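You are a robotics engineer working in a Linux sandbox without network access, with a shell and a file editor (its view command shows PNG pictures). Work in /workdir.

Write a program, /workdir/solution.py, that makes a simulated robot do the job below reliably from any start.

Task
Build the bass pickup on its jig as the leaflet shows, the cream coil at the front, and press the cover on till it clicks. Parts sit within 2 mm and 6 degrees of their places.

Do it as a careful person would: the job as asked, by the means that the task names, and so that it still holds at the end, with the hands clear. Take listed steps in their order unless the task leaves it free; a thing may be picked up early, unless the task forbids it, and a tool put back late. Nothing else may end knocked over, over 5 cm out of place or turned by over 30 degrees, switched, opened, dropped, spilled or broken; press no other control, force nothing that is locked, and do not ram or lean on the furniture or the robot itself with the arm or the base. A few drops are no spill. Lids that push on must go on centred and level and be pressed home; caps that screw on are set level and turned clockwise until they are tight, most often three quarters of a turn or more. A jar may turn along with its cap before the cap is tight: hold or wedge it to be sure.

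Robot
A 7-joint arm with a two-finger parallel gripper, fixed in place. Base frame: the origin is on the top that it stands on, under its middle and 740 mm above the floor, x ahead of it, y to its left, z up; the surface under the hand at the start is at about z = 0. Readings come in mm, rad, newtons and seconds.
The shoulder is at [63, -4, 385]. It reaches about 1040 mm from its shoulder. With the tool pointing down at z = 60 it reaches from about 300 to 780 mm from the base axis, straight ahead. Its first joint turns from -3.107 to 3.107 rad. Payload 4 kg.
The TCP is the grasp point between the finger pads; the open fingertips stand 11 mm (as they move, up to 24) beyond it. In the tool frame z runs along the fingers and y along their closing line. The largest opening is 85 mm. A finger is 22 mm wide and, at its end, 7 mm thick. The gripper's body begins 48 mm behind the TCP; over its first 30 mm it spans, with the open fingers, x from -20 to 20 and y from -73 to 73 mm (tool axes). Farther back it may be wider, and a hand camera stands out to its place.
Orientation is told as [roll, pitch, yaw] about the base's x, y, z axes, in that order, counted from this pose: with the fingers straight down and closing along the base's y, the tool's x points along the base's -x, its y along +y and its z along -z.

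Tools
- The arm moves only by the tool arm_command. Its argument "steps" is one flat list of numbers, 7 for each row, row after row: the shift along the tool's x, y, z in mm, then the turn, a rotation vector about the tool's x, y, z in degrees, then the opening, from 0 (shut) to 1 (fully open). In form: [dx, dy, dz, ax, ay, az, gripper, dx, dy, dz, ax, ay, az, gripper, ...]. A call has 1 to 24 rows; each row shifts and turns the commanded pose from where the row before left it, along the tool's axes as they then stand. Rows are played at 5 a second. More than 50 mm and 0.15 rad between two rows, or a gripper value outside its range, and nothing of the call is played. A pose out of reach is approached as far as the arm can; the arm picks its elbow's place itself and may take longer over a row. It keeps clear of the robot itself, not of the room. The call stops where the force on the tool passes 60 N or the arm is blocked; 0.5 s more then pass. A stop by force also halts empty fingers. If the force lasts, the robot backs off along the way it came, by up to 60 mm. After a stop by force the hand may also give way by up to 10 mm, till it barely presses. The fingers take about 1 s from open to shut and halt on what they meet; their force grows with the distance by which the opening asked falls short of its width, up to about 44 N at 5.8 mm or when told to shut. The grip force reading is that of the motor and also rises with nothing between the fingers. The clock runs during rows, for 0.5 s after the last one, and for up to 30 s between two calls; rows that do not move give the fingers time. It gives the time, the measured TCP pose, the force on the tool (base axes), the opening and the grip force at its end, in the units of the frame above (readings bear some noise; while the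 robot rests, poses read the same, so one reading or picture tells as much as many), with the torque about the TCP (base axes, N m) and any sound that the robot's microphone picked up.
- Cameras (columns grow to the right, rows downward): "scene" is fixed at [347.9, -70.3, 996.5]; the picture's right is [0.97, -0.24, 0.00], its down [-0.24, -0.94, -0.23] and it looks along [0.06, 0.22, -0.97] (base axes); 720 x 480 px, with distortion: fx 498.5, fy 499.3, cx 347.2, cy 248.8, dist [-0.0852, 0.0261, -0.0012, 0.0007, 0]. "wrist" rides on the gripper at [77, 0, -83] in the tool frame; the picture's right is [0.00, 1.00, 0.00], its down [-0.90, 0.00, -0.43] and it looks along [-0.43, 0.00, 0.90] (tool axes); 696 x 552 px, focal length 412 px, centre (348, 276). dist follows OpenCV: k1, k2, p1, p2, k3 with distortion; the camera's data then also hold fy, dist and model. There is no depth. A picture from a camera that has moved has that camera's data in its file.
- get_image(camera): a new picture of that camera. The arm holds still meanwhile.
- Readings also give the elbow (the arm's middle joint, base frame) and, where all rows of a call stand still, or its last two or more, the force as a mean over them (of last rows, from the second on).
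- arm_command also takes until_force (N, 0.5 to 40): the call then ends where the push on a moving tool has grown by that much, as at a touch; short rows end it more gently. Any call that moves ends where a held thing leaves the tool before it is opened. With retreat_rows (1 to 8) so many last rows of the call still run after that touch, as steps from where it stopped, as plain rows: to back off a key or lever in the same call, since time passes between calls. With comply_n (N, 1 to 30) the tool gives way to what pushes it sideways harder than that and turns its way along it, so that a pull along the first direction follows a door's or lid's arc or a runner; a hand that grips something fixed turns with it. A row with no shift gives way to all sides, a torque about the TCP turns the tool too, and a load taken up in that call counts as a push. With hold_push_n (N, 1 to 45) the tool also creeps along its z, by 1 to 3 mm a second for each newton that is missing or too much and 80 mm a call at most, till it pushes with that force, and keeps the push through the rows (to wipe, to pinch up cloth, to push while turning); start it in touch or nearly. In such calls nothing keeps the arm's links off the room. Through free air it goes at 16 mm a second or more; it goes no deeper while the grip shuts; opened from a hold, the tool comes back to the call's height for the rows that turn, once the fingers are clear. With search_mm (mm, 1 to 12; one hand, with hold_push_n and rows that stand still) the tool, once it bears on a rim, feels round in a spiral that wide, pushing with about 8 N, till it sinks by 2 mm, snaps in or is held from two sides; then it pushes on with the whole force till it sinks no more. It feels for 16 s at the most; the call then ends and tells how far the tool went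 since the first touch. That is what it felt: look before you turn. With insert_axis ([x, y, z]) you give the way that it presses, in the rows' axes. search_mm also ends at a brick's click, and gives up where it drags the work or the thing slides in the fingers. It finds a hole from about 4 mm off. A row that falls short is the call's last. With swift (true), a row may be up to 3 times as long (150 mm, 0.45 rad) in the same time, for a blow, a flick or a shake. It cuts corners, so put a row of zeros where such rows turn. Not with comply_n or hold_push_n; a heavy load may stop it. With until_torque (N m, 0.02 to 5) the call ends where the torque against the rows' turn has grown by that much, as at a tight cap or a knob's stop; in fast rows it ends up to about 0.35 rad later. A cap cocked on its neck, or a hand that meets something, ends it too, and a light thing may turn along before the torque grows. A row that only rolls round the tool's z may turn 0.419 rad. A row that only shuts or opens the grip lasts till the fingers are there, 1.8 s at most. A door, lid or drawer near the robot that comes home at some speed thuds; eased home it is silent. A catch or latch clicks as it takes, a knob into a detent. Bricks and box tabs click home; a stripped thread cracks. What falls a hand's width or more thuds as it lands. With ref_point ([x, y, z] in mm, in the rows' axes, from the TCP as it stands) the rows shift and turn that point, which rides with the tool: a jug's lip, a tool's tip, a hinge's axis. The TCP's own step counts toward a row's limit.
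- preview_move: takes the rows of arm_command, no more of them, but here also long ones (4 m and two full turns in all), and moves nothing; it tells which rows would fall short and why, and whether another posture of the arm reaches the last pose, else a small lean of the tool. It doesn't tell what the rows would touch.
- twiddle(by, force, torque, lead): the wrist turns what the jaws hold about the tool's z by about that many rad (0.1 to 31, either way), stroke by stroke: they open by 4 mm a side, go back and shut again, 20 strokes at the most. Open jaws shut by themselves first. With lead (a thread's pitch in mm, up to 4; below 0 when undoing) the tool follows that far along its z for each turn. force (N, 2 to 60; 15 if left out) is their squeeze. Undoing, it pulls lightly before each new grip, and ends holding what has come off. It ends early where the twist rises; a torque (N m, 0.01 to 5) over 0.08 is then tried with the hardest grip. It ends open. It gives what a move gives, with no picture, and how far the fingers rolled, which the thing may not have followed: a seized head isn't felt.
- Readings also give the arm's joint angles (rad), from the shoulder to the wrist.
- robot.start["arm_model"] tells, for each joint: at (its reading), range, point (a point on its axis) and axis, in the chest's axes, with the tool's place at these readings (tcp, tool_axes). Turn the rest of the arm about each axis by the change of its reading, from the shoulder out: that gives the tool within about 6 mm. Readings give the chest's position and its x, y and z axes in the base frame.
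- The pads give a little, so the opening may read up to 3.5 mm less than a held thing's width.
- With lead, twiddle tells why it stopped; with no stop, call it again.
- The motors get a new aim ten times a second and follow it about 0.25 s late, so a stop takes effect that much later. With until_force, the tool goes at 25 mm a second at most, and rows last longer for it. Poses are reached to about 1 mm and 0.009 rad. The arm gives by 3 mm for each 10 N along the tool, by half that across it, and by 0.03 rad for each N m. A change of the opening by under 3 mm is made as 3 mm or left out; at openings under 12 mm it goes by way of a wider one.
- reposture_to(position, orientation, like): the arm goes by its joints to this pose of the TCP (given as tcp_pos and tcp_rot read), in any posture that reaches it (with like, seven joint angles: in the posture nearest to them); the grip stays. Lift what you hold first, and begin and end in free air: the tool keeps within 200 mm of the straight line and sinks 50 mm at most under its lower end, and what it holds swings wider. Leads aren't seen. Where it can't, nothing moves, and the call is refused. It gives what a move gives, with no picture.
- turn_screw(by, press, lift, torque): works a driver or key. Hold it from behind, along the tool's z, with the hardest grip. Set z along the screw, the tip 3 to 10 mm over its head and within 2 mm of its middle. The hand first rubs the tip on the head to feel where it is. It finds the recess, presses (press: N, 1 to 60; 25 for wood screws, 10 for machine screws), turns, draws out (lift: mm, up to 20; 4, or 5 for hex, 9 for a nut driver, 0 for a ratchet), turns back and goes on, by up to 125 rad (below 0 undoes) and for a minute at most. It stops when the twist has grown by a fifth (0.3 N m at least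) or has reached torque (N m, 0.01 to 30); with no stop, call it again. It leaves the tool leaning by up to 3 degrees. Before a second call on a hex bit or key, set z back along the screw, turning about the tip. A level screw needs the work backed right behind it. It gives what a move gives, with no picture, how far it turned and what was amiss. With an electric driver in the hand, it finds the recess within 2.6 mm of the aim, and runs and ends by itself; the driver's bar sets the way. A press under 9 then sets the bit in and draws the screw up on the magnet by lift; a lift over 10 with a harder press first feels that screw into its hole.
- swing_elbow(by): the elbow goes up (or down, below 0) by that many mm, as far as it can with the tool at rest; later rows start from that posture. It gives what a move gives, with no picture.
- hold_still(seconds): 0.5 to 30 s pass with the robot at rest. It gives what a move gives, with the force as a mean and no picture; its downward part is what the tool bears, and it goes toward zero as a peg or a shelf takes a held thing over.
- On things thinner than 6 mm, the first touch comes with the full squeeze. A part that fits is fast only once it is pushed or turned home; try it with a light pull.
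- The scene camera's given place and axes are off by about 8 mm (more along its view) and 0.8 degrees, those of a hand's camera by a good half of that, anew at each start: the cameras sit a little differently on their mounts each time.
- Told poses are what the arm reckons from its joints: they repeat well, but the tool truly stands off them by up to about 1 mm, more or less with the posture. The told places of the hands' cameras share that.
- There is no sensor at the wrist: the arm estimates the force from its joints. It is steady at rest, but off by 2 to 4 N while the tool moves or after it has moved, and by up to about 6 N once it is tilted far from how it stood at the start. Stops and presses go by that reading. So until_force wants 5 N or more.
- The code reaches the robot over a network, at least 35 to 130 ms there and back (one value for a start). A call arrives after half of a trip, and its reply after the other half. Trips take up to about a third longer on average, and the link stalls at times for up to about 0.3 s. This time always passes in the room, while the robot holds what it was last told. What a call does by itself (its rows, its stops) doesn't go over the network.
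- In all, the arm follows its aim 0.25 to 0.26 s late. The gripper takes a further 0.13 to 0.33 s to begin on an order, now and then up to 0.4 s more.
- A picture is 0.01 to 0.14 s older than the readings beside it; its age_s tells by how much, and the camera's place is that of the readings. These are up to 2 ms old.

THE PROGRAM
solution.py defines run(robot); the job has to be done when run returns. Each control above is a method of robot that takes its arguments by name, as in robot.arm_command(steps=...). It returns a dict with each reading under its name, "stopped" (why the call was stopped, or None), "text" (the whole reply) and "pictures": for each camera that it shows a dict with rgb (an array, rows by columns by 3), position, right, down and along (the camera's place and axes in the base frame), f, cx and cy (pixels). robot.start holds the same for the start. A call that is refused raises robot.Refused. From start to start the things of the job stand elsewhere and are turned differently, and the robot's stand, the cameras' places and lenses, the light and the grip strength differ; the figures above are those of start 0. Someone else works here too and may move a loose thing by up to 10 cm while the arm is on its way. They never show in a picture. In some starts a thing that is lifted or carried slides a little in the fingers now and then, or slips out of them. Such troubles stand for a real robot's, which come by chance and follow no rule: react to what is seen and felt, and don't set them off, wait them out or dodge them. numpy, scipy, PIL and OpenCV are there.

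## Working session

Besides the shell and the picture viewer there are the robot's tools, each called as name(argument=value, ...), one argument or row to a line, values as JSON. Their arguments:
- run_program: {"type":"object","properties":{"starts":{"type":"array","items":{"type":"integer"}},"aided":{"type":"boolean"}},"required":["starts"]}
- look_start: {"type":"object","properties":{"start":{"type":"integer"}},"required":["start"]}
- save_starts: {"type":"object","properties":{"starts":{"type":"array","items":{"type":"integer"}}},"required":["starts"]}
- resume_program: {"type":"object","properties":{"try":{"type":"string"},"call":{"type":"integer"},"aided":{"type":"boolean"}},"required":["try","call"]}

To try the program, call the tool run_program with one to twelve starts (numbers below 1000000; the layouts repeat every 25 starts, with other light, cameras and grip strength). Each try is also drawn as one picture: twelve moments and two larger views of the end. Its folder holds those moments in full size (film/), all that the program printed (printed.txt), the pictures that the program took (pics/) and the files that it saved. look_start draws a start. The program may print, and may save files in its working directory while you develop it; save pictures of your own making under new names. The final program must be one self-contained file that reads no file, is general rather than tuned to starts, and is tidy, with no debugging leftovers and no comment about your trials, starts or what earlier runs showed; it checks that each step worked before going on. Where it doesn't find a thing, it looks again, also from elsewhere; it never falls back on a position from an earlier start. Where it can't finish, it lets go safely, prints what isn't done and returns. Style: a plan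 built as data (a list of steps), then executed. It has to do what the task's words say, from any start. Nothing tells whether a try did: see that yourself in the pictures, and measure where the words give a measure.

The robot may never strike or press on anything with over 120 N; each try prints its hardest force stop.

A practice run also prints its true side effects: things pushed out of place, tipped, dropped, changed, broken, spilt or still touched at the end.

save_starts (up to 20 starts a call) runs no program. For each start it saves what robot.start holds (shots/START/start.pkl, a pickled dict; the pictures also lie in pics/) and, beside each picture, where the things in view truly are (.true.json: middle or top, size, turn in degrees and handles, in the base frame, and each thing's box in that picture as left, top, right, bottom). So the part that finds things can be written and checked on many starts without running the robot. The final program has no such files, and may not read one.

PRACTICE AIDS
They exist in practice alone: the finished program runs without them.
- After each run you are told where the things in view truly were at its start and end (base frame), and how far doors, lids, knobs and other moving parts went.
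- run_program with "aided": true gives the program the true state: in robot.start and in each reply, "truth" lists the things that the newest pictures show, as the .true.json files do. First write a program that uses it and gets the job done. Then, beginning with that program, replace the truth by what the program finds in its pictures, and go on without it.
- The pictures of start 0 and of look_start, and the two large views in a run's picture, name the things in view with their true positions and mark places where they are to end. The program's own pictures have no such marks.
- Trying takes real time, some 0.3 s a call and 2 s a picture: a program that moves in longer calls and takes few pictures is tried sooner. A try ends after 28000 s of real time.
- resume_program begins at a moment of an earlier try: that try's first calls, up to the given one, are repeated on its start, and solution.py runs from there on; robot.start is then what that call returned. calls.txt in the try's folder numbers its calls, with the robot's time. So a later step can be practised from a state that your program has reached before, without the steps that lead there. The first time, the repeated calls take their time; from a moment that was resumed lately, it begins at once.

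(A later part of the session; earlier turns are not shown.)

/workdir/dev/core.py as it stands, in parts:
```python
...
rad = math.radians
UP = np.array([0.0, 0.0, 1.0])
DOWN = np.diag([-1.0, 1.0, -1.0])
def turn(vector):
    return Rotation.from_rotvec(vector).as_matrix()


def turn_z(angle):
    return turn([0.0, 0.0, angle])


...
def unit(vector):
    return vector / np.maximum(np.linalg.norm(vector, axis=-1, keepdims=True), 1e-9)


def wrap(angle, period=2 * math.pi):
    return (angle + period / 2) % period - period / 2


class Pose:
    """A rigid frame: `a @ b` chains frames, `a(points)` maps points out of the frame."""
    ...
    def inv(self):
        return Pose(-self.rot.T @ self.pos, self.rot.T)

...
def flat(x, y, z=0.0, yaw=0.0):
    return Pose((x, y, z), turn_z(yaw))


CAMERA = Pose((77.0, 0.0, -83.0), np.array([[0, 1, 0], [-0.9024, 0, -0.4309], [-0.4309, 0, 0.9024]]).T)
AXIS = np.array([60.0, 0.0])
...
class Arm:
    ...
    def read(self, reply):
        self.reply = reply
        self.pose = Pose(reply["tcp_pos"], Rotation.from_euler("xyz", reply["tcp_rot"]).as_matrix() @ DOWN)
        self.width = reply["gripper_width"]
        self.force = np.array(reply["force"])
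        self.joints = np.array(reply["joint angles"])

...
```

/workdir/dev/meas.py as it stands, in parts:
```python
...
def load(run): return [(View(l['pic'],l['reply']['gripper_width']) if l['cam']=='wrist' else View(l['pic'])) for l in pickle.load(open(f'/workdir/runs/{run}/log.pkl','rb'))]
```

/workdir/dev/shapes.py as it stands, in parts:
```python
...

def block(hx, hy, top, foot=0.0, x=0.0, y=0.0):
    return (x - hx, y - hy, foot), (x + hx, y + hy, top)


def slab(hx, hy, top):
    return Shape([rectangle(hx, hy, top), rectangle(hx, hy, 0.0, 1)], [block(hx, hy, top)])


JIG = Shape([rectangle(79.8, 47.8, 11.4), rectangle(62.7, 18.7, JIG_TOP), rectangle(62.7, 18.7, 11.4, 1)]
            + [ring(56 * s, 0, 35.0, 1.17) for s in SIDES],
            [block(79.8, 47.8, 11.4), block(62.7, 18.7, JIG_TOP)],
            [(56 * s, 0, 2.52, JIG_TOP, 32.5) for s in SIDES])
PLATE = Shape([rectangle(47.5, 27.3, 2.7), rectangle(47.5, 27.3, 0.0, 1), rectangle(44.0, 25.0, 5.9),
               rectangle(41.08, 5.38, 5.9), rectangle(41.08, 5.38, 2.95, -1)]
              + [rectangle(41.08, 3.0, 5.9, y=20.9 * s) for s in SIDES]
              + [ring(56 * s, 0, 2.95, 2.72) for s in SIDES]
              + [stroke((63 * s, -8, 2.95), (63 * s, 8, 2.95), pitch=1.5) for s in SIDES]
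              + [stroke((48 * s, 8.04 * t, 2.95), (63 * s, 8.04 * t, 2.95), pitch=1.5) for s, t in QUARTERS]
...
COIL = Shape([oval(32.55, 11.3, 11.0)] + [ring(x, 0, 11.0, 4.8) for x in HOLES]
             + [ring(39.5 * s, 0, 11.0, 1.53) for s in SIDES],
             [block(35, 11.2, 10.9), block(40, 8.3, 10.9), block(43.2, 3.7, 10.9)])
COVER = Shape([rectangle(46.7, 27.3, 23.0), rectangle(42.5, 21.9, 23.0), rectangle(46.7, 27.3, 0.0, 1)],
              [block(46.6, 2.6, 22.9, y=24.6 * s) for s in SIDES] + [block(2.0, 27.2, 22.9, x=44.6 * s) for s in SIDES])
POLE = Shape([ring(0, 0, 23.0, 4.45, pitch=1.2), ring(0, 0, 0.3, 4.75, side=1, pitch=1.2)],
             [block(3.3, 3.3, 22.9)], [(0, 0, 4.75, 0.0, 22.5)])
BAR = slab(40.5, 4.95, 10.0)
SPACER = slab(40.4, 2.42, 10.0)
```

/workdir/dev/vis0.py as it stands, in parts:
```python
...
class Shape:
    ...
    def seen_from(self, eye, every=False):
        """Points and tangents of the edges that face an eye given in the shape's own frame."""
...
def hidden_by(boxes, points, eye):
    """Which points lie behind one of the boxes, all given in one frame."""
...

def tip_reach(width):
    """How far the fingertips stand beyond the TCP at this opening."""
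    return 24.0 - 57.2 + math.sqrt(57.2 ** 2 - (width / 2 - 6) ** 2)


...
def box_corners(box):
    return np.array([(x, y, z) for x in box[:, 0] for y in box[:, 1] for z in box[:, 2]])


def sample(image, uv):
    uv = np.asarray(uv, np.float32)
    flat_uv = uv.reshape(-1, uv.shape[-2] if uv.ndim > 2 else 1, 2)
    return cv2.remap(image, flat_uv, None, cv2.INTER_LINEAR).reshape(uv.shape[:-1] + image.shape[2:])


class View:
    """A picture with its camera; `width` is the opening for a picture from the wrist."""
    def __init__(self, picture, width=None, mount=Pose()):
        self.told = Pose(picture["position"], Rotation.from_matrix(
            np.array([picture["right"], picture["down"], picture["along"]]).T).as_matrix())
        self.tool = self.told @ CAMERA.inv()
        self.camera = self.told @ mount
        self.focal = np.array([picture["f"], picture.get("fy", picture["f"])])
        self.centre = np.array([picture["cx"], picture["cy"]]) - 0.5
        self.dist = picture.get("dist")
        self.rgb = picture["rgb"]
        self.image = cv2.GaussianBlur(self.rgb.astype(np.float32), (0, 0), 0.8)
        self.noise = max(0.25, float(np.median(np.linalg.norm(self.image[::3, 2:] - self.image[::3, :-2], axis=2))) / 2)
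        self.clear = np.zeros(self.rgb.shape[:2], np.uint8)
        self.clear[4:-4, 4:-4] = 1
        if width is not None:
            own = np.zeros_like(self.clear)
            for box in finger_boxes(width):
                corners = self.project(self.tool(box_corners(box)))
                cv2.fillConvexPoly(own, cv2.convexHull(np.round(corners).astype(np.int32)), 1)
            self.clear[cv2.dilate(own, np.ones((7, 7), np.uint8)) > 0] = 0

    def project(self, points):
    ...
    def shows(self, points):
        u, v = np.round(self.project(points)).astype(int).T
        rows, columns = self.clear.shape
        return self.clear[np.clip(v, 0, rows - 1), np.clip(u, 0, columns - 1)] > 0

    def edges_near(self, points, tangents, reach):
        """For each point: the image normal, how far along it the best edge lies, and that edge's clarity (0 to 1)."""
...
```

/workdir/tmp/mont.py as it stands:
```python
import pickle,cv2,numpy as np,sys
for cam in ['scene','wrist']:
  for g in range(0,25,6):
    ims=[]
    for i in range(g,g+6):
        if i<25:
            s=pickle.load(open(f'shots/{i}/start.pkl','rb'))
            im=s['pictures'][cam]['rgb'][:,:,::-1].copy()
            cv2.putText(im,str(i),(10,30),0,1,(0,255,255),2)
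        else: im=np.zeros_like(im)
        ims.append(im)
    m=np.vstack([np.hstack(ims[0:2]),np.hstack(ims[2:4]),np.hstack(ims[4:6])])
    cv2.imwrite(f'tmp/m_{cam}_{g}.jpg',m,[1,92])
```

View /workdir/start0/pics/000_scene.png

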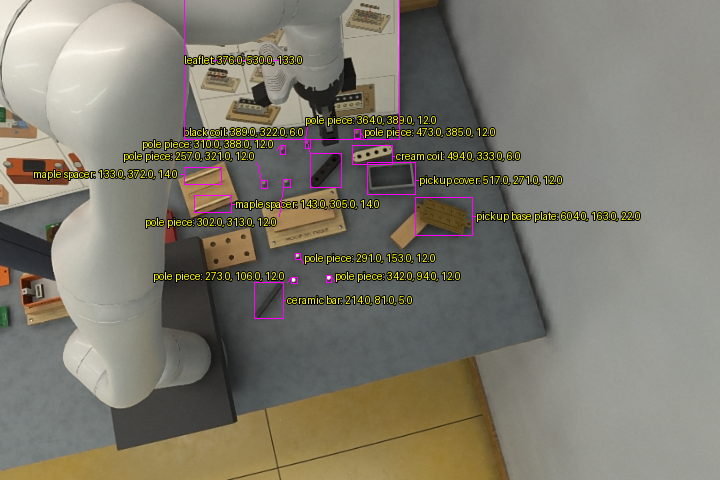

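```bash
cd /workdir && cat dev/meas.py dev/mont.py dev/e5.py; cat shots/9/pics/000_scene.true.json | head -60; ls shots/9 shots/9/pics runs/008_start9
```

```text
import pickle,sys,copy
exec(open('/workdir/dev/core.py').read()+open('/workdir/dev/vis0.py').read())
from scipy.optimize import least_squares
np.set_printoptions(precision=2,suppress=True,linewidth=170)
def overlay(view,items,zoom=2,pad=25,gamma=1):
    pts=[];
    for sh,pose in items:
        p,t=sh.seen_from(pose.inv()(view.camera.pos)); p=pose(p); pts.append(view.project(p[view.shows(p)]))
    uv=np.vstack(pts); lo=np.maximum(uv.min(0)-pad,0).astype(int); hi=(uv.max(0)+pad).astype(int)
    im=cv2.resize(view.rgb[lo[1]:hi[1],lo[0]:hi[0],::-1],None,fx=zoom,fy=zoom,interpolation=cv2.INTER_CUBIC)
    im=(255*(im/255.)**gamma).astype(np.uint8)
    for u in (uv-lo+.5)*zoom-.5: cv2.circle(im,tuple(np.round(u*16).astype(int)),14,(255,0,255),-1,cv2.LINE_AA,4)
    return im
def sheet(ims,cols,out='/workdir/tmp/a.png'):
    h=max(i.shape[0] for i in ims);w=max(i.shape[1] for i in ims)
    ims=[cv2.copyMakeBorder(i,0,h-i.shape[0],0,w-i.shape[1],0) for i in ims]
    while len(ims)%cols: ims.append(np.zeros_like(ims[0]))
    cv2.imwrite(out,np.vstack([np.hstack(ims[i:i+cols]) for i in range(0,len(ims),cols)]))
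def rect(view,cx,cy,z,hx,hy,res=.2):
    X,Y=np.meshgrid(np.arange(-hx,hx,res)+cx,np.arange(hy,-hy,-res)+cy)
    return sample(view.rgb,view.project(np.dstack([X,Y,X*0+z])))[:,:,::-1].copy()
def measure(views,make,par,pose,free,mount=Pose(),fit_mount=False,reaches=(8,5,3,2,1.5,1.2),vs=(.4,.002),fit_f=False):
    names=list(free); nv=len(views); par=dict(par)
    x=np.zeros(6+len(names)+7+6*nv); x[6:6+len(names)]=[par[n] for n in names]; f0=views[0].focal.copy()
    def setup(x):
        p=dict(par); p.update(zip(names,x[6:6+len(names)]))
        m=mount.nudged(x[6+len(names):12+len(names)])
        for i,v in enumerate(views):
            d=x[13+len(names)+6*i:][:6]; v.camera=v.told.nudged(d)@m; v.focal=f0*(1+x[12+len(names)])
        return make(p),pose.nudged(x[:6]),p,m
    for r in reaches:
        sh,po,p,m=setup(x); obs=[]
        for v in views:
            P,T,f=sh.seen_from(po.inv()(v.camera.pos),True); W=po(P); f&=v.shows(W)
            n,s,c=v.edges_near(W[f],T[f]@po.rot.T,r); obs.append((f,n,np.sum(n*v.project(W[f]),1)+s,np.sqrt(c),len(P)))
        def res(x):
            sh,po,p,m=setup(x); out=[]
            for v,(f,n,d,c,N) in zip(views,obs):
                P=sh.seen_from(po.inv()(v.camera.pos),True)[0]
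                e=(np.sum(n*v.project(po(P[f])),1)-d); k=r/4
                out.append(c*np.sign(e)*np.sqrt(k*k*np.log1p(e*e/k/k)))
            out.append((x[13+len(names):].reshape(-1,6)/np.repeat(vs,3)).ravel()*(1.5 if r<4 else 10))
            out.append(x[6+len(names):12+len(names)]/np.repeat([5,.01],3)*(1 if fit_mount else 1e4))
            out.append(x[12+len(names):13+len(names)]*(10 if fit_f and r<4 else 1e6))
            out.append(x[2:5]*[1e3,1e5,1e5]*np.array(par.get('lock',[0,1,1])))
            out.append((x[6:6+len(names)]-[par[n] for n in names])*(.3 if r<4 else 3))
            return np.concatenate(out)
        x=least_squares(res,x,x_scale='jac',max_nfev=6,method='trf').x
    sh,po,p,m=setup(x)
    print({n:round(float(p[n]),2) for n in names}); print('pose',po.pos,np.degrees(rotvec(po.rot)),'mount',m.pos,np.degrees(rotvec(m.rot)),'f',x[12+len(names)].round(4))
    d=x[13+len(names):].reshape(-1,6); print('view corr rms',d[:,:3].std(0),np.degrees(d[:,3:].std(0)),'med res',np.median(np.abs(res(x))).round(3))
    return sh,po,p,m
# fixed sample counts so that sizes may vary during a fit
_s,_r=stroke,ring
def stroke(a,b,facing=UP,pitch=2.5):
    L=np.linalg.norm(np.subtract(b,a)); n=24 if L>59 else 12 if L>30 else 6 if L>3.5 else 1
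    return _s(a,b,facing,L/(n+1.5))
def ring(x,y,z,radius,start=0.,sweep=2*math.pi,side=0,pitch=2): return _r(x,y,z,radius,start,sweep,side,abs(sweep)*radius/16.5)
def load(run): return [(View(l['pic'],l['reply']['gripper_width']) if l['cam']=='wrist' else View(l['pic'])) for l in pickle.load(open(f'/workdir/runs/{run}/log.pkl','rb'))]
import sys,cv2,numpy as np
# mont.py out cols scale rot files...
out,cols,sc,rot=sys.argv[1],int(sys.argv[2]),float(sys.argv[3]),int(sys.argv[4])
ims=[]
for f in sys.argv[5:]:
    im=cv2.imread(f)
    if rot: im=im[::-1,::-1].copy()
    im=cv2.resize(im,None,fx=sc,fy=sc,interpolation=cv2.INTER_CUBIC if sc>1 else cv2.INTER_AREA)
    cv2.putText(im,f.split('/')[-1][:-4],(5,18),0,.55,(0,255,255),1); ims.append(im)
h=max(i.shape[0] for i in ims);w=max(i.shape[1] for i in ims)
ims=[cv2.copyMakeBorder(i,0,h-i.shape[0],0,w-i.shape[1],0) for i in ims]
while len(ims)%cols: ims.append(np.zeros_like(ims[0]))
cv2.imwrite(out,np.vstack([np.hstack(ims[i:i+cols]) for i in range(0,len(ims),cols)]))
import pickle
def view_pose(target,dist,yaw,slant):
    # camera axis slant from vertical
    rot=turn_z(yaw)@turn([0,rad(25.5)-slant,0])@DOWN
    cam=rot@CAMERA.rot
    return Pose(np.array(target)-cam[:,2]*dist-rot@CAMERA.pos,rot)
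def run(robot):
    a=Arm(robot)
    def look(t,d,yaw,sl):
        g=view_pose(t,d,rad(yaw),rad(sl))
        ok=a.play(a.line(a.aim.raised(max(0,110-a.aim.pos[2]))))
        ok=a.play(a.arc(g.raised(max(0,110-g.pos[2]))))
        ok=a.play(a.line(g)+[g])
        print(t,d,yaw,sl,ok,np.round(a.pose.pos-g.pos,1),a.joints, round(g.pos[2]))
        a.snap()
    for y,sl,d in [(0,25,200),(-45,10,190),(-90,25,190),(-90,0,190),(-135,35,200),(-180,25,200),(-180,5,200),(-230,25,200),(-270,25,190),(-270,45,190),(-270,8,190)]: look([350,228,20],d,y,sl)
    for y,sl,d in [(-20,25,150),(-90,25,135),(-90,45,150),(-135,10,140),(-180,25,150),(-180,48,160),(-270,25,135),(-270,50,150)]: look([359,99,5],d,y,sl)
    for y,sl,d in [(-90,30,135),(-180,30,135),(-270,45,140)]: look([317,51,5],d,y,sl)
    for y,sl,d in [(-60,25,150),(-180,25,150),(-270,25,150),(-270,50,150)]: look([527,241,15],d,y,sl)
    for y,sl,d in [(0,25,150),(-180,25,150),(-270,25,150),(-270,50,150)]: look([450,337,10],d,y,sl)
    for y,sl,d in [(0,25,150),(-180,25,150),(-270,25,150),(-270,50,150)]: look([365,347,10],d,y,sl)
    for y,sl,d in [(0,25,160),(-180,25,160),(-240,25,160)]: look([133,324,15],d,y,sl)
    pickle.dump(a.log,open('log.pkl','wb'))
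{"time_s": 0.0, "things": [{"name": "pickup base plate", "centre": [359.0, 99.0, 10.0], "size": [126.0, 55.0, 19.0], "yaw": 180.0, "tilt": 0, "foot_top_z": [0.0, 19.0], "box": [419, 346, 479, 406]}, {"name": "ceramic bar", "centre": [317.0, 51.0, 5.0], "size": [81.0, 10.0, 10.0], "yaw": 7.0, "tilt": 0, "foot_top_z": [0.0, 10.0], "box": [448, 397, 473, 414]}, {"name": "maple spacer", "centre": [134.0, 290.0, 14.0], "size": [81.0, 5.0, 10.0], "yaw": 1.0, "tilt": 0, "foot_top_z": [9.0, 19.0], "box": [247, 328, 293, 357]}, {"name": "cream coil", "centre": [450.0, 337.0, 6.0], "size": [87.0, 22.0, 11.0], "yaw": -13.0, "tilt": 0, "foot_top_z": [0.0, 11.0], "box": [397, 217, 445, 242]}, {"name": "maple spacer", "centre": [132.0, 358.0, 14.0], "size": [81.0, 5.0, 10.0], "yaw": 1.0, "tilt": 0, "foot_top_z": [9.0, 19.0], "box": [227, 293, 272, 322]}, {"name": "black coil", "centre": [365.0, 347.0, 6.0], "size": [87.0, 22.0, 11.0], "yaw": -75.0, "tilt": 0, "foot_top_z": [0.0, 11.0], "box": [355, 229, 397, 268]}, {"name": "pole piece", "centre": [284.0, 397.0, 12.0], "size": [10.0, 10.0, 23.0], "yaw": 38.0, "tilt": 0, "foot_top_z": [0.0, 23.0], "box": [317, 240, 323, 250]}, {"name": "pole piece", "centre": [152.0, 325.0, 21.0], "size": [10.0, 10.0, 23.0], "yaw": 65.0, "tilt": 0, "foot_top_z": [9.0, 32.0], "box": [266, 312, 273, 322]}, {"name": "pole piece", "centre": [302.0, 366.0, 12.0], "size": [10.0, 10.0, 23.0], "yaw": -47.0, "tilt": 0, "foot_top_z": [0.0, 23.0], "box": [336, 250, 341, 260]}, {"name": "pole piece", "centre": [438.0, 232.0, 12.0], "size": [10.0, 10.0, 23.0], "yaw": 142.0, "tilt": 0, "foot_top_z": [0.0, 23.0], "box": [447, 276, 455, 285]}, {"name": "pole piece", "centre": [466.0, 385.0, 12.0], "size": [10.0, 10.0, 23.0], "yaw": -102.0, "tilt": 0, "foot_top_z": [0.0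, 23.0], "box": [411, 196, 418, 207]}, {"name": "pole piece", "centre": [138.0, 264.0, 12.0], "size": [10.0, 10.0, 23.0], "yaw": -81.0, "tilt": 0, "foot_top_z": [0.0, 23.0], "box": [277, 351, 285, 360]}, {"name": "pole piece", "centre": [460.0, 335.0, 12.0], "size": [10.0, 10.0, 23.0], "yaw": -42.0, "tilt": 0, "foot_top_z": [0.0, 23.0], "box": [424, 221, 431, 229]}, {"name": "pole piece", "centre": [215.0, 327.0, 12.0], "size": [10.0, 10.0, 23.0], "yaw": -135.0, "tilt": 0, "foot_top_z": [0.0, 23.0], "box": [301, 294, 307, 304]}, {"name": "pickup cover", "centre": [527.0, 241.0, 12.0], "size": [93.0, 54.0, 23.0], "yaw": 0.0, "tilt": 0, "foot_top_z": [0.0, 23.0], "box": [458, 224, 503, 279]}, {"name": "plate block", "centre": [495.0, 180.0, 8.0], "size": [100.0, 36.0, 16.0], "yaw": 0.0, "tilt": 0, "foot_top_z": [0.0, 16.0], "box": [465, 284, 485, 316]}]}runs/008_start9:
calls.txt
film
film.png
log.pkl
pics
printed.txt
solution.py

shots/9:
pics
start.pkl

shots/9/pics:
000_scene.json
000_scene.png
000_scene.true.json
000_wrist.json
000_wrist.png
000_wrist.true.json
```

```bash
cd /workdir && python - <<'E'
import pickle,cv2,numpy as np
L=pickle.load(open('runs/008_start9/log.pkl','rb'))
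idx=[0,4,12,20,23,27,31,35,16]
ims=[cv2.resize(L[i]['pic']['rgb'],None,fx=.75,fy=.75,interpolation=cv2.INTER_AREA) for i in idx]
M=np.vstack([np.hstack(ims[k:k+3]) for k in (0,3,6)])
cv2.imwrite('tmp/a.png',M[...,::-1])
for i in idx: print(i,L[i]['reply']['tcp_pos'],L[i]['reply']['tcp_rot'],L[i]['reply']['gripper_width'])
E
```

```text
0 [341.5, 227.8, 118.0] [-0.002, 0.004, -0.003] 85.1
4 [367.3, 245.5, 114.5] [0.002, -0.168, -2.356] 85.1
12 [358.5, 79.2, 43.7] [-0.003, 0.01, -1.567] 85.1
20 [300.7, 51.2, 44.5] [0.002, -0.082, -3.14] 85.1
23 [513.9, 240.4, 66.3] [0.0, 0.009, 3.14] 85.1
27 [437.5, 337.5, 61.5] [0.002, 0.014, 3.138] 85.1
31 [351.9, 347.3, 62.6] [-0.004, 0.005, -3.14] 85.1
35 [124.1, 324.3, 76.2] [0.0, 0.012, 3.14] 85.1
16 [375.5, 101.3, 62.7] [0.089, -0.415, -3.084] 85.1
```

View /workdir/tmp/a.png

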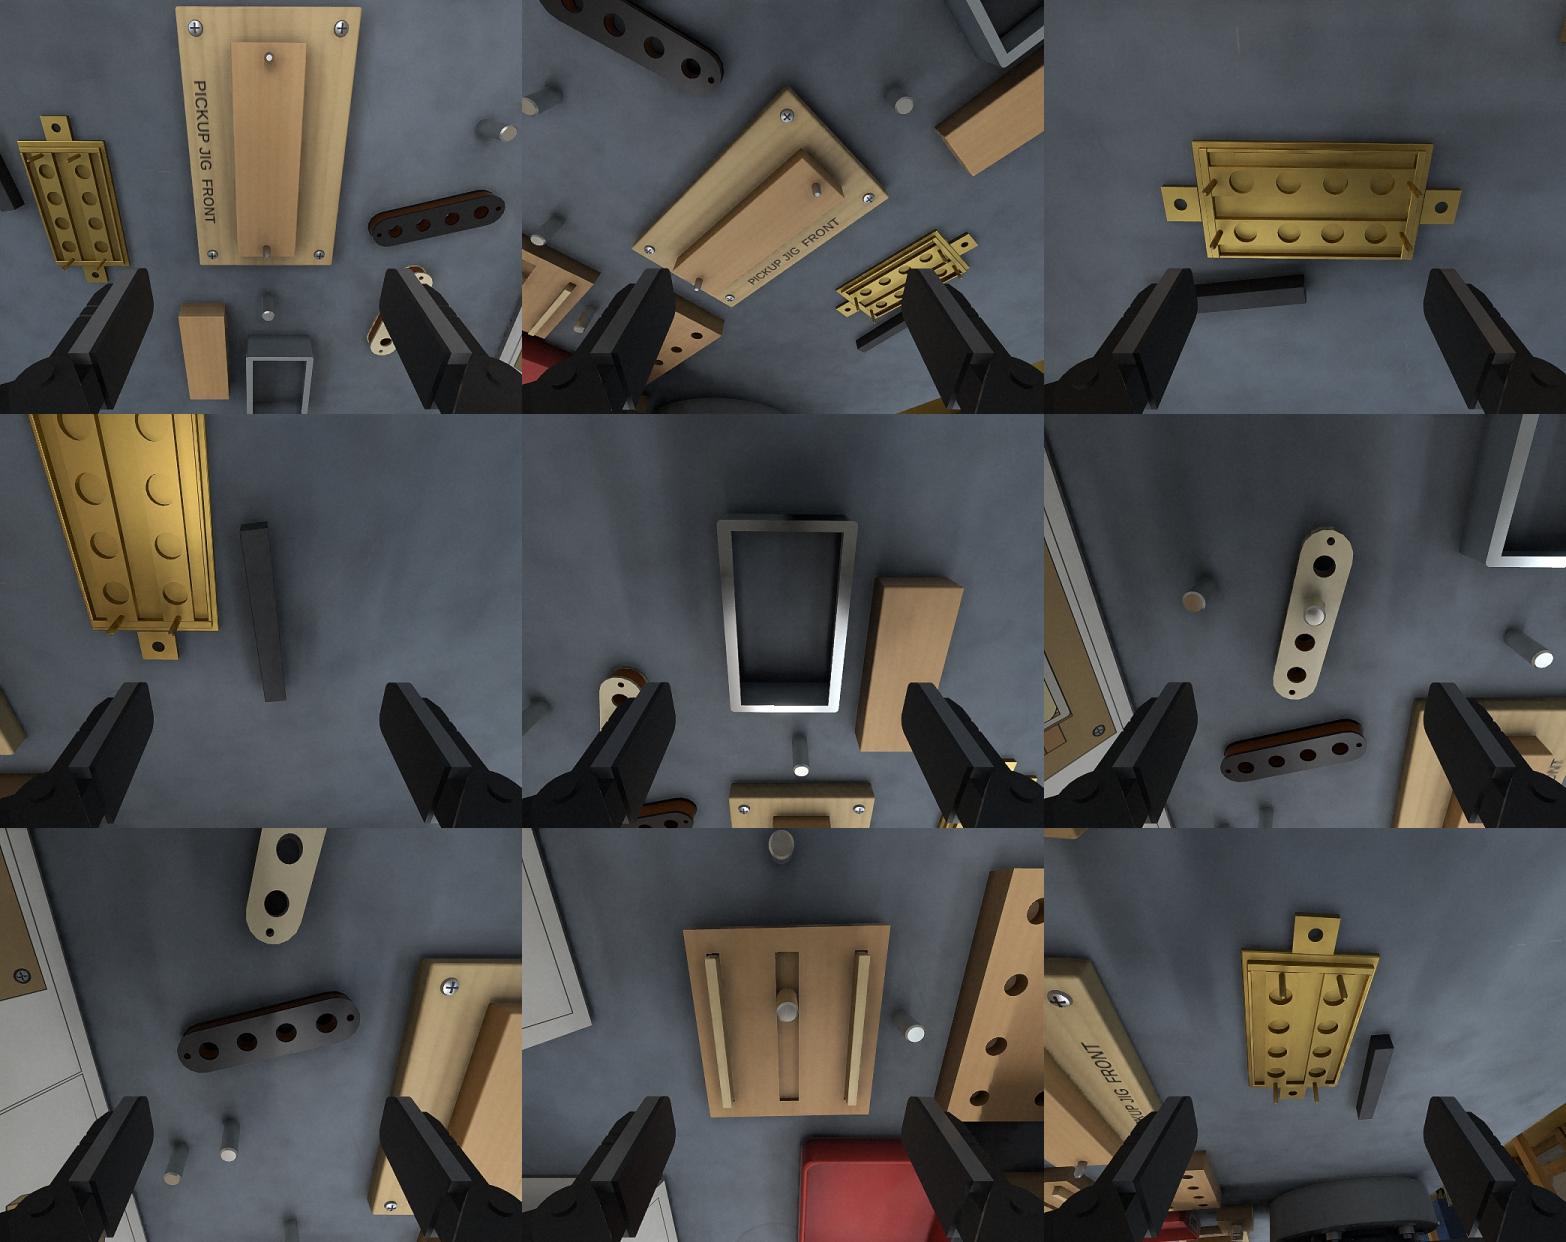

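```bash
cd /workdir && python - <<'E'
import pickle,numpy as np,json,glob,math
np.set_printoptions(precision=3,suppress=True,linewidth=150)
s=pickle.load(open('shots/0/start.pkl','rb'))
print([k for k in s]); 
m=s['arm_model']
print(m)
names={}
for k in range(25):
    s=pickle.load(open(f'shots/{k}/start.pkl','rb'))
    print(k,s['tcp_pos'],s['tcp_rot'],np.array(s['joint angles']),s['chest position'])
    for f in glob.glob(f'shots/{k}/pics/*.true.json'):
        for t in json.load(open(f))['things']: names.setdefault(t['name'],set()).add(tuple(t['size']))
for n,v in names.items(): print(n,sorted(v)[:4])
E
cat tmp/c1.py tmp/j1.py
```

```text
['stopped', 'text', 'time', 'tcp_pos', 'tcp_rot', 'force', 'torque', 'gripper_width', 'grasp_force', 'joint angles', 'elbow', 'chest position', 'chest axes', 'pictures', 'arm_model']
{'at': [0.66392, 0.53704, -0.15202, 1.6804, 0.09687, 0.93218, 2.28813], 'range': [[-3.05433, 3.05433], [-2.19911, 2.19911], [-3.05433, 3.05433], [0.03491, 2.53073], [-3.05433, 3.05433], [-2.04204, 2.04204], [-3.05433, 3.05433]], 'point': [[60.0, 0.0, -128.3], [63.3, -4.2, 0.0], [152.0, 57.1, 180.8], [232.2, 127.8, 362.1], [337.8, 258.2, 238.2], [393.6, 322.4, 175.0], [393.4, 322.4, 7.6]], 'axis': [[0.0, 0.0, 1.0], [-0.6162, 0.7876, 0.0], [-0.4029, -0.3152, -0.8592], [-0.7116, 0.6983, 0.0775], [-0.5281, -0.6043, 0.5966], [-0.7531, 0.658, -0.0001], [0.0003, 0.0005, 1.0]], 'slides': [False, False, False, False, False, False, False], 'tcp': [393.4, 322.3, -134.5], 'tool_axes': [[-1.0, 0.0007, 0.0003], [0.0007, 1.0, -0.0005], [-0.0003, -0.0005, -1.0]]}
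0 [393.3, 322.4, 250.4] [0.0, 0.0, 0.0] [ 0.663  0.538 -0.152  1.681  0.096  0.932  2.288] [0.1, -0.1, 384.7]
1 [542.6, 36.1, 326.8] [0.0, -0.002, 0.002] [-0.475  0.668 -0.963  1.468  0.559  1.295  2.604] [0.2, -0.2, 384.8]
2 [279.0, -444.9, 352.0] [0.002, 0.0, 0.0] [-0.965  0.487  0.243  1.4   -0.119  1.269 -1.925] [-0.0, 0.1, 384.9]
3 [284.8, -358.9, 357.4] [0.0, 0.0, 0.002] [-0.948  0.318  0.091  1.637 -0.03   1.189 -2.096] [-0.1, 0.2, 384.8]
4 [471.8, -245.0, 295.0] [0.0, -0.002, 0.0] [-0.22   0.527  0.494  1.578 -0.271  1.105 -2.363] [0.2, -0.1, 384.8]
5 [512.6, -263.3, 275.8] [0.0, 0.0, 0.0] [-0.234  0.648  0.504  1.438 -0.326  1.14  -2.351] [-0.1, 0.1, 384.8]
6 [391.8, -301.3, 273.5] [0.0, 0.0, -0.002] [-0.667  0.464  0.108  1.71  -0.059  0.97  -2.347] [-0.2, -0.0, 384.8]
7 [502.4, 206.5, 339.8] [0.0, 0.0, 0.0] [ 0.051  0.56  -0.635  1.429  0.339  1.262  2.426] [0.1, -0.0, 384.6]
8 [523.2, -146.4, 323.2] [0.0, 0.0, 0.0] [ 0.211  0.585  0.855  1.51  -0.452  1.255 -2.436] [0.2, -0.1, 384.9]
9 [421.5, 199.6, 314.9] [0.002, 0.0, -0.001] [ 0.099  0.398 -0.555  1.738  0.234  1.07   2.409] [0.1, -0.0, 384.7]
10 [473.9, -294.9, 327.6] [0.0, 0.0, 0.0] [-0.368  0.548  0.421  1.407 -0.227  1.234 -2.334] [-0.1, 0.1, 384.7]
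11 [350.0, -415.2, 336.6] [-0.002, 0.0, 0.002] [-0.834  0.522  0.211  1.393 -0.11   1.237 -2.087] [0.0, -0.2, 384.7]
12 [245.8, -388.5, 332.6] [0.0, 0.0, 0.0] [-1.082  0.358  0.063  1.663 -0.024  1.121 -1.99 ] [0.1, -0.0, 384.7]
13 [446.2, -274.4, 357.7] [0.0, 0.0, 0.0] [-0.412  0.435  0.318  1.473 -0.14   1.255 -2.396] [0.0, 0.0, 384.8]
14 [395.6, -381.9, 318.8] [0.0, 0.0, 0.0] [-0.798  0.539  0.089  1.414 -0.049  1.19  -2.25 ] [0.1, -0.1, 384.7]
15 [509.5, 188.0, 293.9] [0.0, 0.0, 0.0] [-0.016  0.62  -0.677  1.517  0.41   1.15   2.402] [0.1, 0.1, 384.8]
16 [505.0, -202.0, 348.0] [0.0, -0.002, 0.0] [-0.04   0.511  0.625  1.449 -0.305  1.278 -2.449] [0.0, 0.0, 384.9]
17 [521.8, 155.8, 293.7] [0.002, -0.002, -0.002] [-0.103  0.628 -0.707  1.518  0.431  1.154  2.456] [0.1, -0.2, 384.8]
18 [270.5, -331.0, 252.7] [0.0, 0.0, 0.002] [-0.955  0.389  0.07   1.922 -0.035  0.833 -2.096] [-0.2, -0.1, 384.6]
19 [241.7, -429.2, 343.6] [0.002, 0.0, 0.0] [-1.124  0.424  0.072  1.52  -0.033  1.199 -1.939] [0.1, 0.0, 384.8]
20 [-38.5, -457.9, 314.3] [0.002, 0.0, 0.002] [-1.71   0.457  0.113  1.571 -0.056  1.117 -1.306] [0.0, -0.0, 384.8]
21 [38.0, 458.3, 337.3] [0.0, 0.0, 0.0] [ 1.527  0.421 -0.129  1.555  0.058  1.169  1.473] [0.2, 0.0, 384.8]
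22 [482.1, 115.0, 299.2] [0.0, -0.002, 0.0] [-0.265  0.539 -0.799  1.682  0.428  1.101  2.482] [0.0, 0.1, 384.7]
23 [532.5, -109.2, 295.1] [-0.002, 0.0, 0.0] [ 0.246  0.592  0.768  1.564 -0.435  1.162 -2.531] [-0.0, -0.1, 384.8]
24 [504.0, -204.3, 313.1] [0.001, -0.002, 0.0] [-0.021  0.555  0.665  1.517 -0.358  1.194 -2.396] [-0.1, 0.1, 384.8]
pickup base plate [(126.0, 55.0, 19.0)]
ceramic bar [(81.0, 10.0, 10.0)]
maple spacer [(81.0, 5.0, 10.0)]
cream coil [(87.0, 22.0, 11.0)]
black coil [(87.0, 22.0, 11.0)]
pole piece [(10.0, 10.0, 23.0)]
pickup cover [(93.0, 54.0, 23.0)]
leaflet [(420.0, 193.0, 265.0)]
slotted block [(104.0, 92.0, 12.0)]
pole block [(128.0, 68.0, 16.0)]
plate block [(100.0, 36.0, 16.0)]
thumb screw [(17.0, 17.0, 23.0)]
import pickle,cv2,numpy as np
ims=[]
for i in (0,2,10,15,19,21):
    s=pickle.load(open(f'/workdir/shots/{i}/start.pkl','rb'))
    im=cv2.GaussianBlur(s['pictures']['scene']['rgb'].astype(np.float32),(0,0),1)
    L=np.log(im+8); a=L[...,0]-L[...,1]; b=L[...,1]-L[...,2]
    H=np.histogram2d(b.ravel(),a.ravel(),bins=320,range=[[-.4,1.2],[-.4,1.2]])[0]
    h=cv2.applyColorMap((np.clip(np.log1p(H)*40,0,255)).astype(np.uint8)[::-1],cv2.COLORMAP_INFERNO)
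    for k in range(0,320,40): h[319-k,::4]=128; h[::4,k]=128
    ims.append(h)
cv2.imwrite('/workdir/tmp/a.png',np.vstack([np.hstack(ims[:3]),np.hstack(ims[3:])]))
import pickle,json,time
exec(''.join(open(f'/workdir/dev/{n}.py').read() for n in 'core vis0 shapes vis1'.split()))
for i in range(25):
    s=pickle.load(open(f'/workdir/shots/{i}/start.pkl','rb'))
    v=View(s['pictures']['scene']); t=time.time()
    ch=Chart(flat(200,0),700,850,2.5)
    r=ch.search([v],top_edges(JIG),yaws=45,keep=3,apart=30)
    print(i,' | '.join('%.2f (%d,%d) %d'%(sc,*p.pos[:2],np.degrees(p.yaw)) for sc,p in r),round(time.time()-t,1))
```

```bash
cd /workdir && python - <<'E'
s=open('dev/core.py').read()
i=s.index('CAMERA = Pose')
open('dev/core_old.py','w').write(s)
open('dev/core.py','w').write(s[:i].rstrip()+'\n')
v=open('dev/vis0.py').read()
open('dev/vis0_old.py','w').write(v)
a=v.index('def tip_reach'); b=v.index('def sample')
v=v[:a]+v[b:]
v=v.replace('''    uv = np.asarray(uv, np.float32)
    flat_uv = uv.reshape(-1, uv.shape[-2] if uv.ndim > 2 else 1, 2)
    return cv2.remap(image, flat_uv, None, cv2.INTER_LINEAR).reshape(uv.shape[:-1] + image.shape[2:])''',
'''    return cv2.remap(image, np.asarray(uv, np.float32), None, cv2.INTER_LINEAR)''')
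open('dev/vis0.py','w').write(v)
E
cat > dev/kin.py <<'E'


# ---------------------------------------------------------------- the arm's build

AXIS = np.array([60.0, 0.0])
SHOULDER_HEIGHT, UPPER_ARM, FOREARM, HAND = 385.0, 420.8, 314.4, 309.5
WRIST_SPAN = (256.0, 727.0)
FULL_OPENING = 85.0
CAMERA = Pose((77.0, 0.0, -83.0), np.array([[0, 1, 0], [-0.9024, 0, -0.4309], [-0.4309, 0, 0.9024]]).T)


def block(hx, hy, top, foot=0.0, x=0.0, y=0.0):
    """A box as its low and high corner."""
    return (x - hx, y - hy, foot), (x + hx, y + hy, top)


def corners_of(boxes):
    return np.array([[(x, y, z) for x in box[:, 0] for y in box[:, 1] for z in box[:, 2]] for box in np.array(boxes)])


def tip_reach(width):
    """How far the fingertips stand beyond the TCP at this opening."""
    return 24.0 - 57.2 + math.sqrt(57.2 ** 2 - (width / 2 - 6) ** 2)


def finger_boxes(width):
    half, tip = width / 2, tip_reach(width)
    return np.array([box for side in (1, -1) for box in (
        block(11, 3.5, tip, tip - 38, y=side * (half + 3.5)),
        block(7.5, 3.5, tip - 3, tip - 45, y=side * (half + 10.5)),
        block(20, 10, tip - 38, tip - 56, y=side * (half + 11)),
        block(20, 25, tip - 50, -75, y=side * (half + 26)))])


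HAND_HULL = corners_of([block(20, 73, -48, -78), block(45, 45, -78, -HAND), block(28, 45, -66, -110, x=72)]).reshape(-1, 3)


def azimuth(pos):
    return math.atan2(pos[1] - AXIS[1], pos[0] - AXIS[0])


def polar(pose):
    """A tool pose as azimuth, radius, height, lean (two numbers) and twist about the first joint."""
    bearing = azimuth(pose.pos)
    local = turn_z(-bearing) @ pose.rot @ DOWN
    lean = unit(np.cross(UP, local[:, 2])) * math.acos(min(1.0, local[2, 2]))
    twist = Pose(rot=turn(-lean) @ local).yaw % (2 * math.pi) - 2 * math.pi
    return np.array([bearing, np.linalg.norm(pose.pos[:2] - AXIS), pose.pos[2], lean[0], lean[1], twist])


def from_polar(bearing, radius, z, lean_x, lean_y, twist):
    return Pose((AXIS[0] + radius * math.cos(bearing), AXIS[1] + radius * math.sin(bearing), z),
                turn_z(bearing) @ turn([lean_x, lean_y, 0]) @ turn_z(twist) @ DOWN)


def posture(pose):
    """The joint angles, elbow up, for a tool pose; None where it is out of reach or near a joint's end."""
    wrist = pose((0, 0, -HAND))
    out, up = np.linalg.norm(wrist[:2] - AXIS), wrist[2] - SHOULDER_HEIGHT
    span = math.hypot(out, up)
    if not WRIST_SPAN[0] < span < WRIST_SPAN[1] or out < 150:
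        return None
    elbow = math.acos((span ** 2 - UPPER_ARM ** 2 - FOREARM ** 2) / (2 * UPPER_ARM * FOREARM))
    shoulder = math.atan2(out, up) - math.acos((UPPER_ARM ** 2 + span ** 2 - FOREARM ** 2) / (2 * UPPER_ARM * span))
    hand = turn([0, -shoulder - elbow, 0]) @ turn_z(-azimuth(wrist)) @ pose.rot
    swivel = wrap(math.atan2(hand[1, 2], hand[0, 2]), math.pi)
    hand = turn_z(-swivel) @ hand
    bend = math.atan2(hand[0, 2], hand[2, 2])
    roll = wrap(math.pi - math.atan2(hand[1, 0], hand[1, 1]))
    if abs(bend) > 1.95 or abs(polar(pose)[5] + math.pi) > 2.4:
        return None
    return np.array([azimuth(wrist), shoulder, 0.0, elbow, -swivel, bend, roll])
E
python - <<'E'
s=open('/workdir/dev/shapes.py').read()
a=s.index('def block'); b=s.index('def slab')
open('/workdir/dev/shapes.py','w').write(s[:a]+s[b:])
v=open('/workdir/dev/vis0.py').read()
v=v.replace('''            for box in finger_boxes(width):
                corners = self.project(self.tool(box_corners(box)))
''','''            for corners in self.project(self.tool(corners_of(finger_boxes(width)))):
''')
open('/workdir/dev/vis0.py','w').write(v)
E
cat > dev/fit.py <<'E'


class Thing:
    def __init__(self, name, shape, pose, score=0.0):
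        self.name, self.shape, self.pose, self.score = name, shape, pose, score


def match(view, shape, pose, others, reach):
    """Compares the edges of a shape with a picture.

    Gives, for each edge point in sight, how its place in the picture changes with the shape's pose (6 columns)
    and with the camera's (6 more), how far off it is in pixels, and how clear the edge is.
    """
    local, tangents = shape.seen_from(pose.inv()(view.camera.pos))
    points = pose(local)
    seen = view.shows(points)
    for other_shape, other_pose in [(shape, pose)] + [(other.shape, other.pose) for other in others]:
        into = other_pose.inv()
        seen &= ~hidden_by(other_shape.boxes, into(points), into(view.camera.pos))
    if not seen.any():
        return np.zeros((0, 12)), np.zeros(0), np.zeros(0)
    normal, miss, clarity = view.edges_near(points[seen], tangents[seen] @ pose.rot.T, reach)
    ahead = view.camera.inv()(points[seen])
    gain = np.c_[normal, -np.sum(normal * ahead[:, :2], 1) / ahead[:, 2]] * view.focal[0] / ahead[:, 2:]
    own = gain @ view.camera.rot.T @ pose.rot
    return np.c_[own, np.cross(local[seen], own), -gain, -np.cross(ahead, gain)], miss, clarity


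def solve(matches, reach, slack, strayed):
    """The step that best explains the matches, with outliers played down, and how well they then agree (0 to 1)."""
    slopes, miss, clarity = map(np.concatenate, zip(*matches))
    slopes, stiffness = slopes[:, :len(slack)], 1 / np.square(slack)
    step = np.zeros(len(slack))
    for scale in np.geomspace(reach, 0.3 * reach, 5):
        weight = clarity / (1 + ((miss - slopes @ step) / scale) ** 2) ** 2 / scale ** 2 / 4
        step = np.linalg.solve(slopes.T * weight @ slopes + np.diag(stiffness),
                               slopes.T @ (weight * miss) - stiffness * strayed)
    return step, np.sum(clarity * np.exp(-((miss - slopes @ step) / 0.9) ** 2)) / (len(miss) + 5)


def stepped(pose, step):
    return pose @ Pose(step[:3], turn(step[3:6]))


ON_TABLE = np.array([20, 20, 0.6, 0.002, 0.002, 0.3])
ANYHOW = np.array([20, 20, 10, 0.3, 0.3, 0.3])


def fit(shape, pose, views, slack=ON_TABLE, others=(), reaches=(7, 4, 2.5, 1.5)):
    """Moves a pose till the shape's edges lie on those in the pictures; slack limits each of its six freedoms."""
    strayed, score = np.zeros(6), 0.0
    for reach in reaches:
        step, score = solve([match(view, shape, pose, others, reach) for view in views], reach, slack, strayed)
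        pose, strayed = stepped(pose, step), strayed + step
    return pose, score


def calibrate(jig, views):
    """Finds the jig's pose together with the way the wrist camera sits on its mount."""
    slack = np.array([30, 30, 1.0, 0.002, 0.002, 0.2, 6, 6, 6, 0.012, 0.012, 0.012])
    mount, strayed = Pose(), np.zeros(12)
    for reach in (20, 14, 9, 6, 4, 2.5, 1.5, 1.5):
        step, score = solve([match(view, JIG, jig, (), reach) for view in views], reach, slack, strayed)
        jig, mount, strayed = stepped(jig, step), stepped(mount, step[6:]), strayed + step
        for view in views:
            view.camera = view.told @ mount
    return jig, mount, score
E
cat > dev/lib.py <<'E'
import pickle,sys,time,json,glob,os
MODS=open('/workdir/dev/ORDER').read().split()
exec(compile(''.join(open(f'/workdir/dev/{n}.py').read() for n in MODS),'/workdir/tmp/all.py','exec'))
open('/workdir/tmp/all.py','w').write(''.join(open(f'/workdir/dev/{n}.py').read() for n in MODS))
np.set_printoptions(precision=2,suppress=True,linewidth=170)
def overlay(view,items,zoom=2,pad=25,gamma=1,full=False):
    pts=[];
    for sh,pose in items:
        p,t=sh.seen_from(pose.inv()(view.camera.pos)); p=pose(p); pts.append(view.project(p[view.shows(p)]))
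    uv=np.vstack(pts) if pts else np.zeros((0,2))
    if full or not len(uv): lo=np.array([0,0]); hi=np.array([696,552])
    else: lo=np.maximum(uv.min(0)-pad,0).astype(int); hi=(uv.max(0)+pad).astype(int)
    im=cv2.resize(view.rgb[lo[1]:hi[1],lo[0]:hi[0],::-1],None,fx=zoom,fy=zoom,interpolation=cv2.INTER_CUBIC)
    im=(255*(im/255.)**gamma).astype(np.uint8)
    for u in (uv-lo+.5)*zoom-.5: cv2.circle(im,tuple(np.round(u*16).astype(int)),14 if zoom>1.5 else 8,(255,0,255),-1,cv2.LINE_AA,4)
    return im
def sheet(ims,cols,out='/workdir/tmp/a.png'):
    h=max(i.shape[0] for i in ims);w=max(i.shape[1] for i in ims)
    ims=[cv2.copyMakeBorder(i,0,h-i.shape[0],0,w-i.shape[1],0) for i in ims]
    while len(ims)%cols: ims.append(np.zeros_like(ims[0]))
    cv2.imwrite(out,np.vstack([np.hstack(ims[i:i+cols]) for i in range(0,len(ims),cols)]))
def pp(p): return '(%.2f %.2f %.2f | %.2f %.2f %.2f)'%(*p.pos,*np.degrees(Rotation.from_matrix(p.rot).as_euler('xyz')))
def load(run): return [(View(l['pic'],l['reply']['gripper_width']) if l['cam']=='wrist' else View(l['pic'])) for l in pickle.load(open(f'/workdir/runs/{run}/log.pkl','rb'))]
E
echo core kin vis0 shapes vis1 fit > dev/ORDER
cat > tmp/f1.py <<'E'
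exec(open('/workdir/dev/lib.py').read())
V=load('008_start9')
m=pickle.load(open('/workdir/tmp/mount9b.pkl','rb')); print(pp(m))
for sel in (range(11),(2,4,6,7,8),(3,5,9),(2,5,8)):
    vs=[V[i] for i in sel]
    for v in vs: v.camera=v.told
    t=time.time(); jig,mount,sc=calibrate(flat(323,229,0,.02),vs); print(pp(jig),pp(mount),sc,time.time()-t)
for v in V: v.camera=v.told
jig,mount,sc=calibrate(flat(323,229,0,.02),V[:11])
for v in V: v.camera=v.told@mount
for sh,p,idx in ((JIG,jig,range(11)),(PLATE,flat(360,98,0,.02),range(11,19)),(BAR,flat(318,50,0,rad(8)),range(19,22)),(COVER,flat(526,242,0,0),range(22,26)),(COIL,flat(451,336,0,rad(-12)),range(26,30)),(COIL,flat(364,348,0,rad(-74)),range(30,34)),(SPACER,flat(134,290,9,rad(1)),range(34,37)),(POLE,flat(466,385),range(26,30))):
    t=time.time(); q,sc=fit(sh,p,[V[i] for i in idx]); print('all',pp(q),round(sc,2),round(time.time()-t,3))
    for i in idx: q,sc=fit(sh,p,[V[i]]); print('   ',pp(q),round(sc,2))
ims=[]
for i in (4,12):
    im=V[i].rgb[...,::-1].copy(); im[V[i].clear==0,2]=120; ims.append(im)
sheet(ims,2)
E
python tmp/f1.py
```

```text
Traceback (most recent call last):
  File "/workdir/tmp/f1.py", line 3, in <module>
    m=pickle.load(open('/workdir/tmp/mount9b.pkl','rb')); print(pp(m))
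                                                                ~~^^^
  File "<string>", line 22, in pp
AttributeError: 'tuple' object has no attribute 'pos'
```

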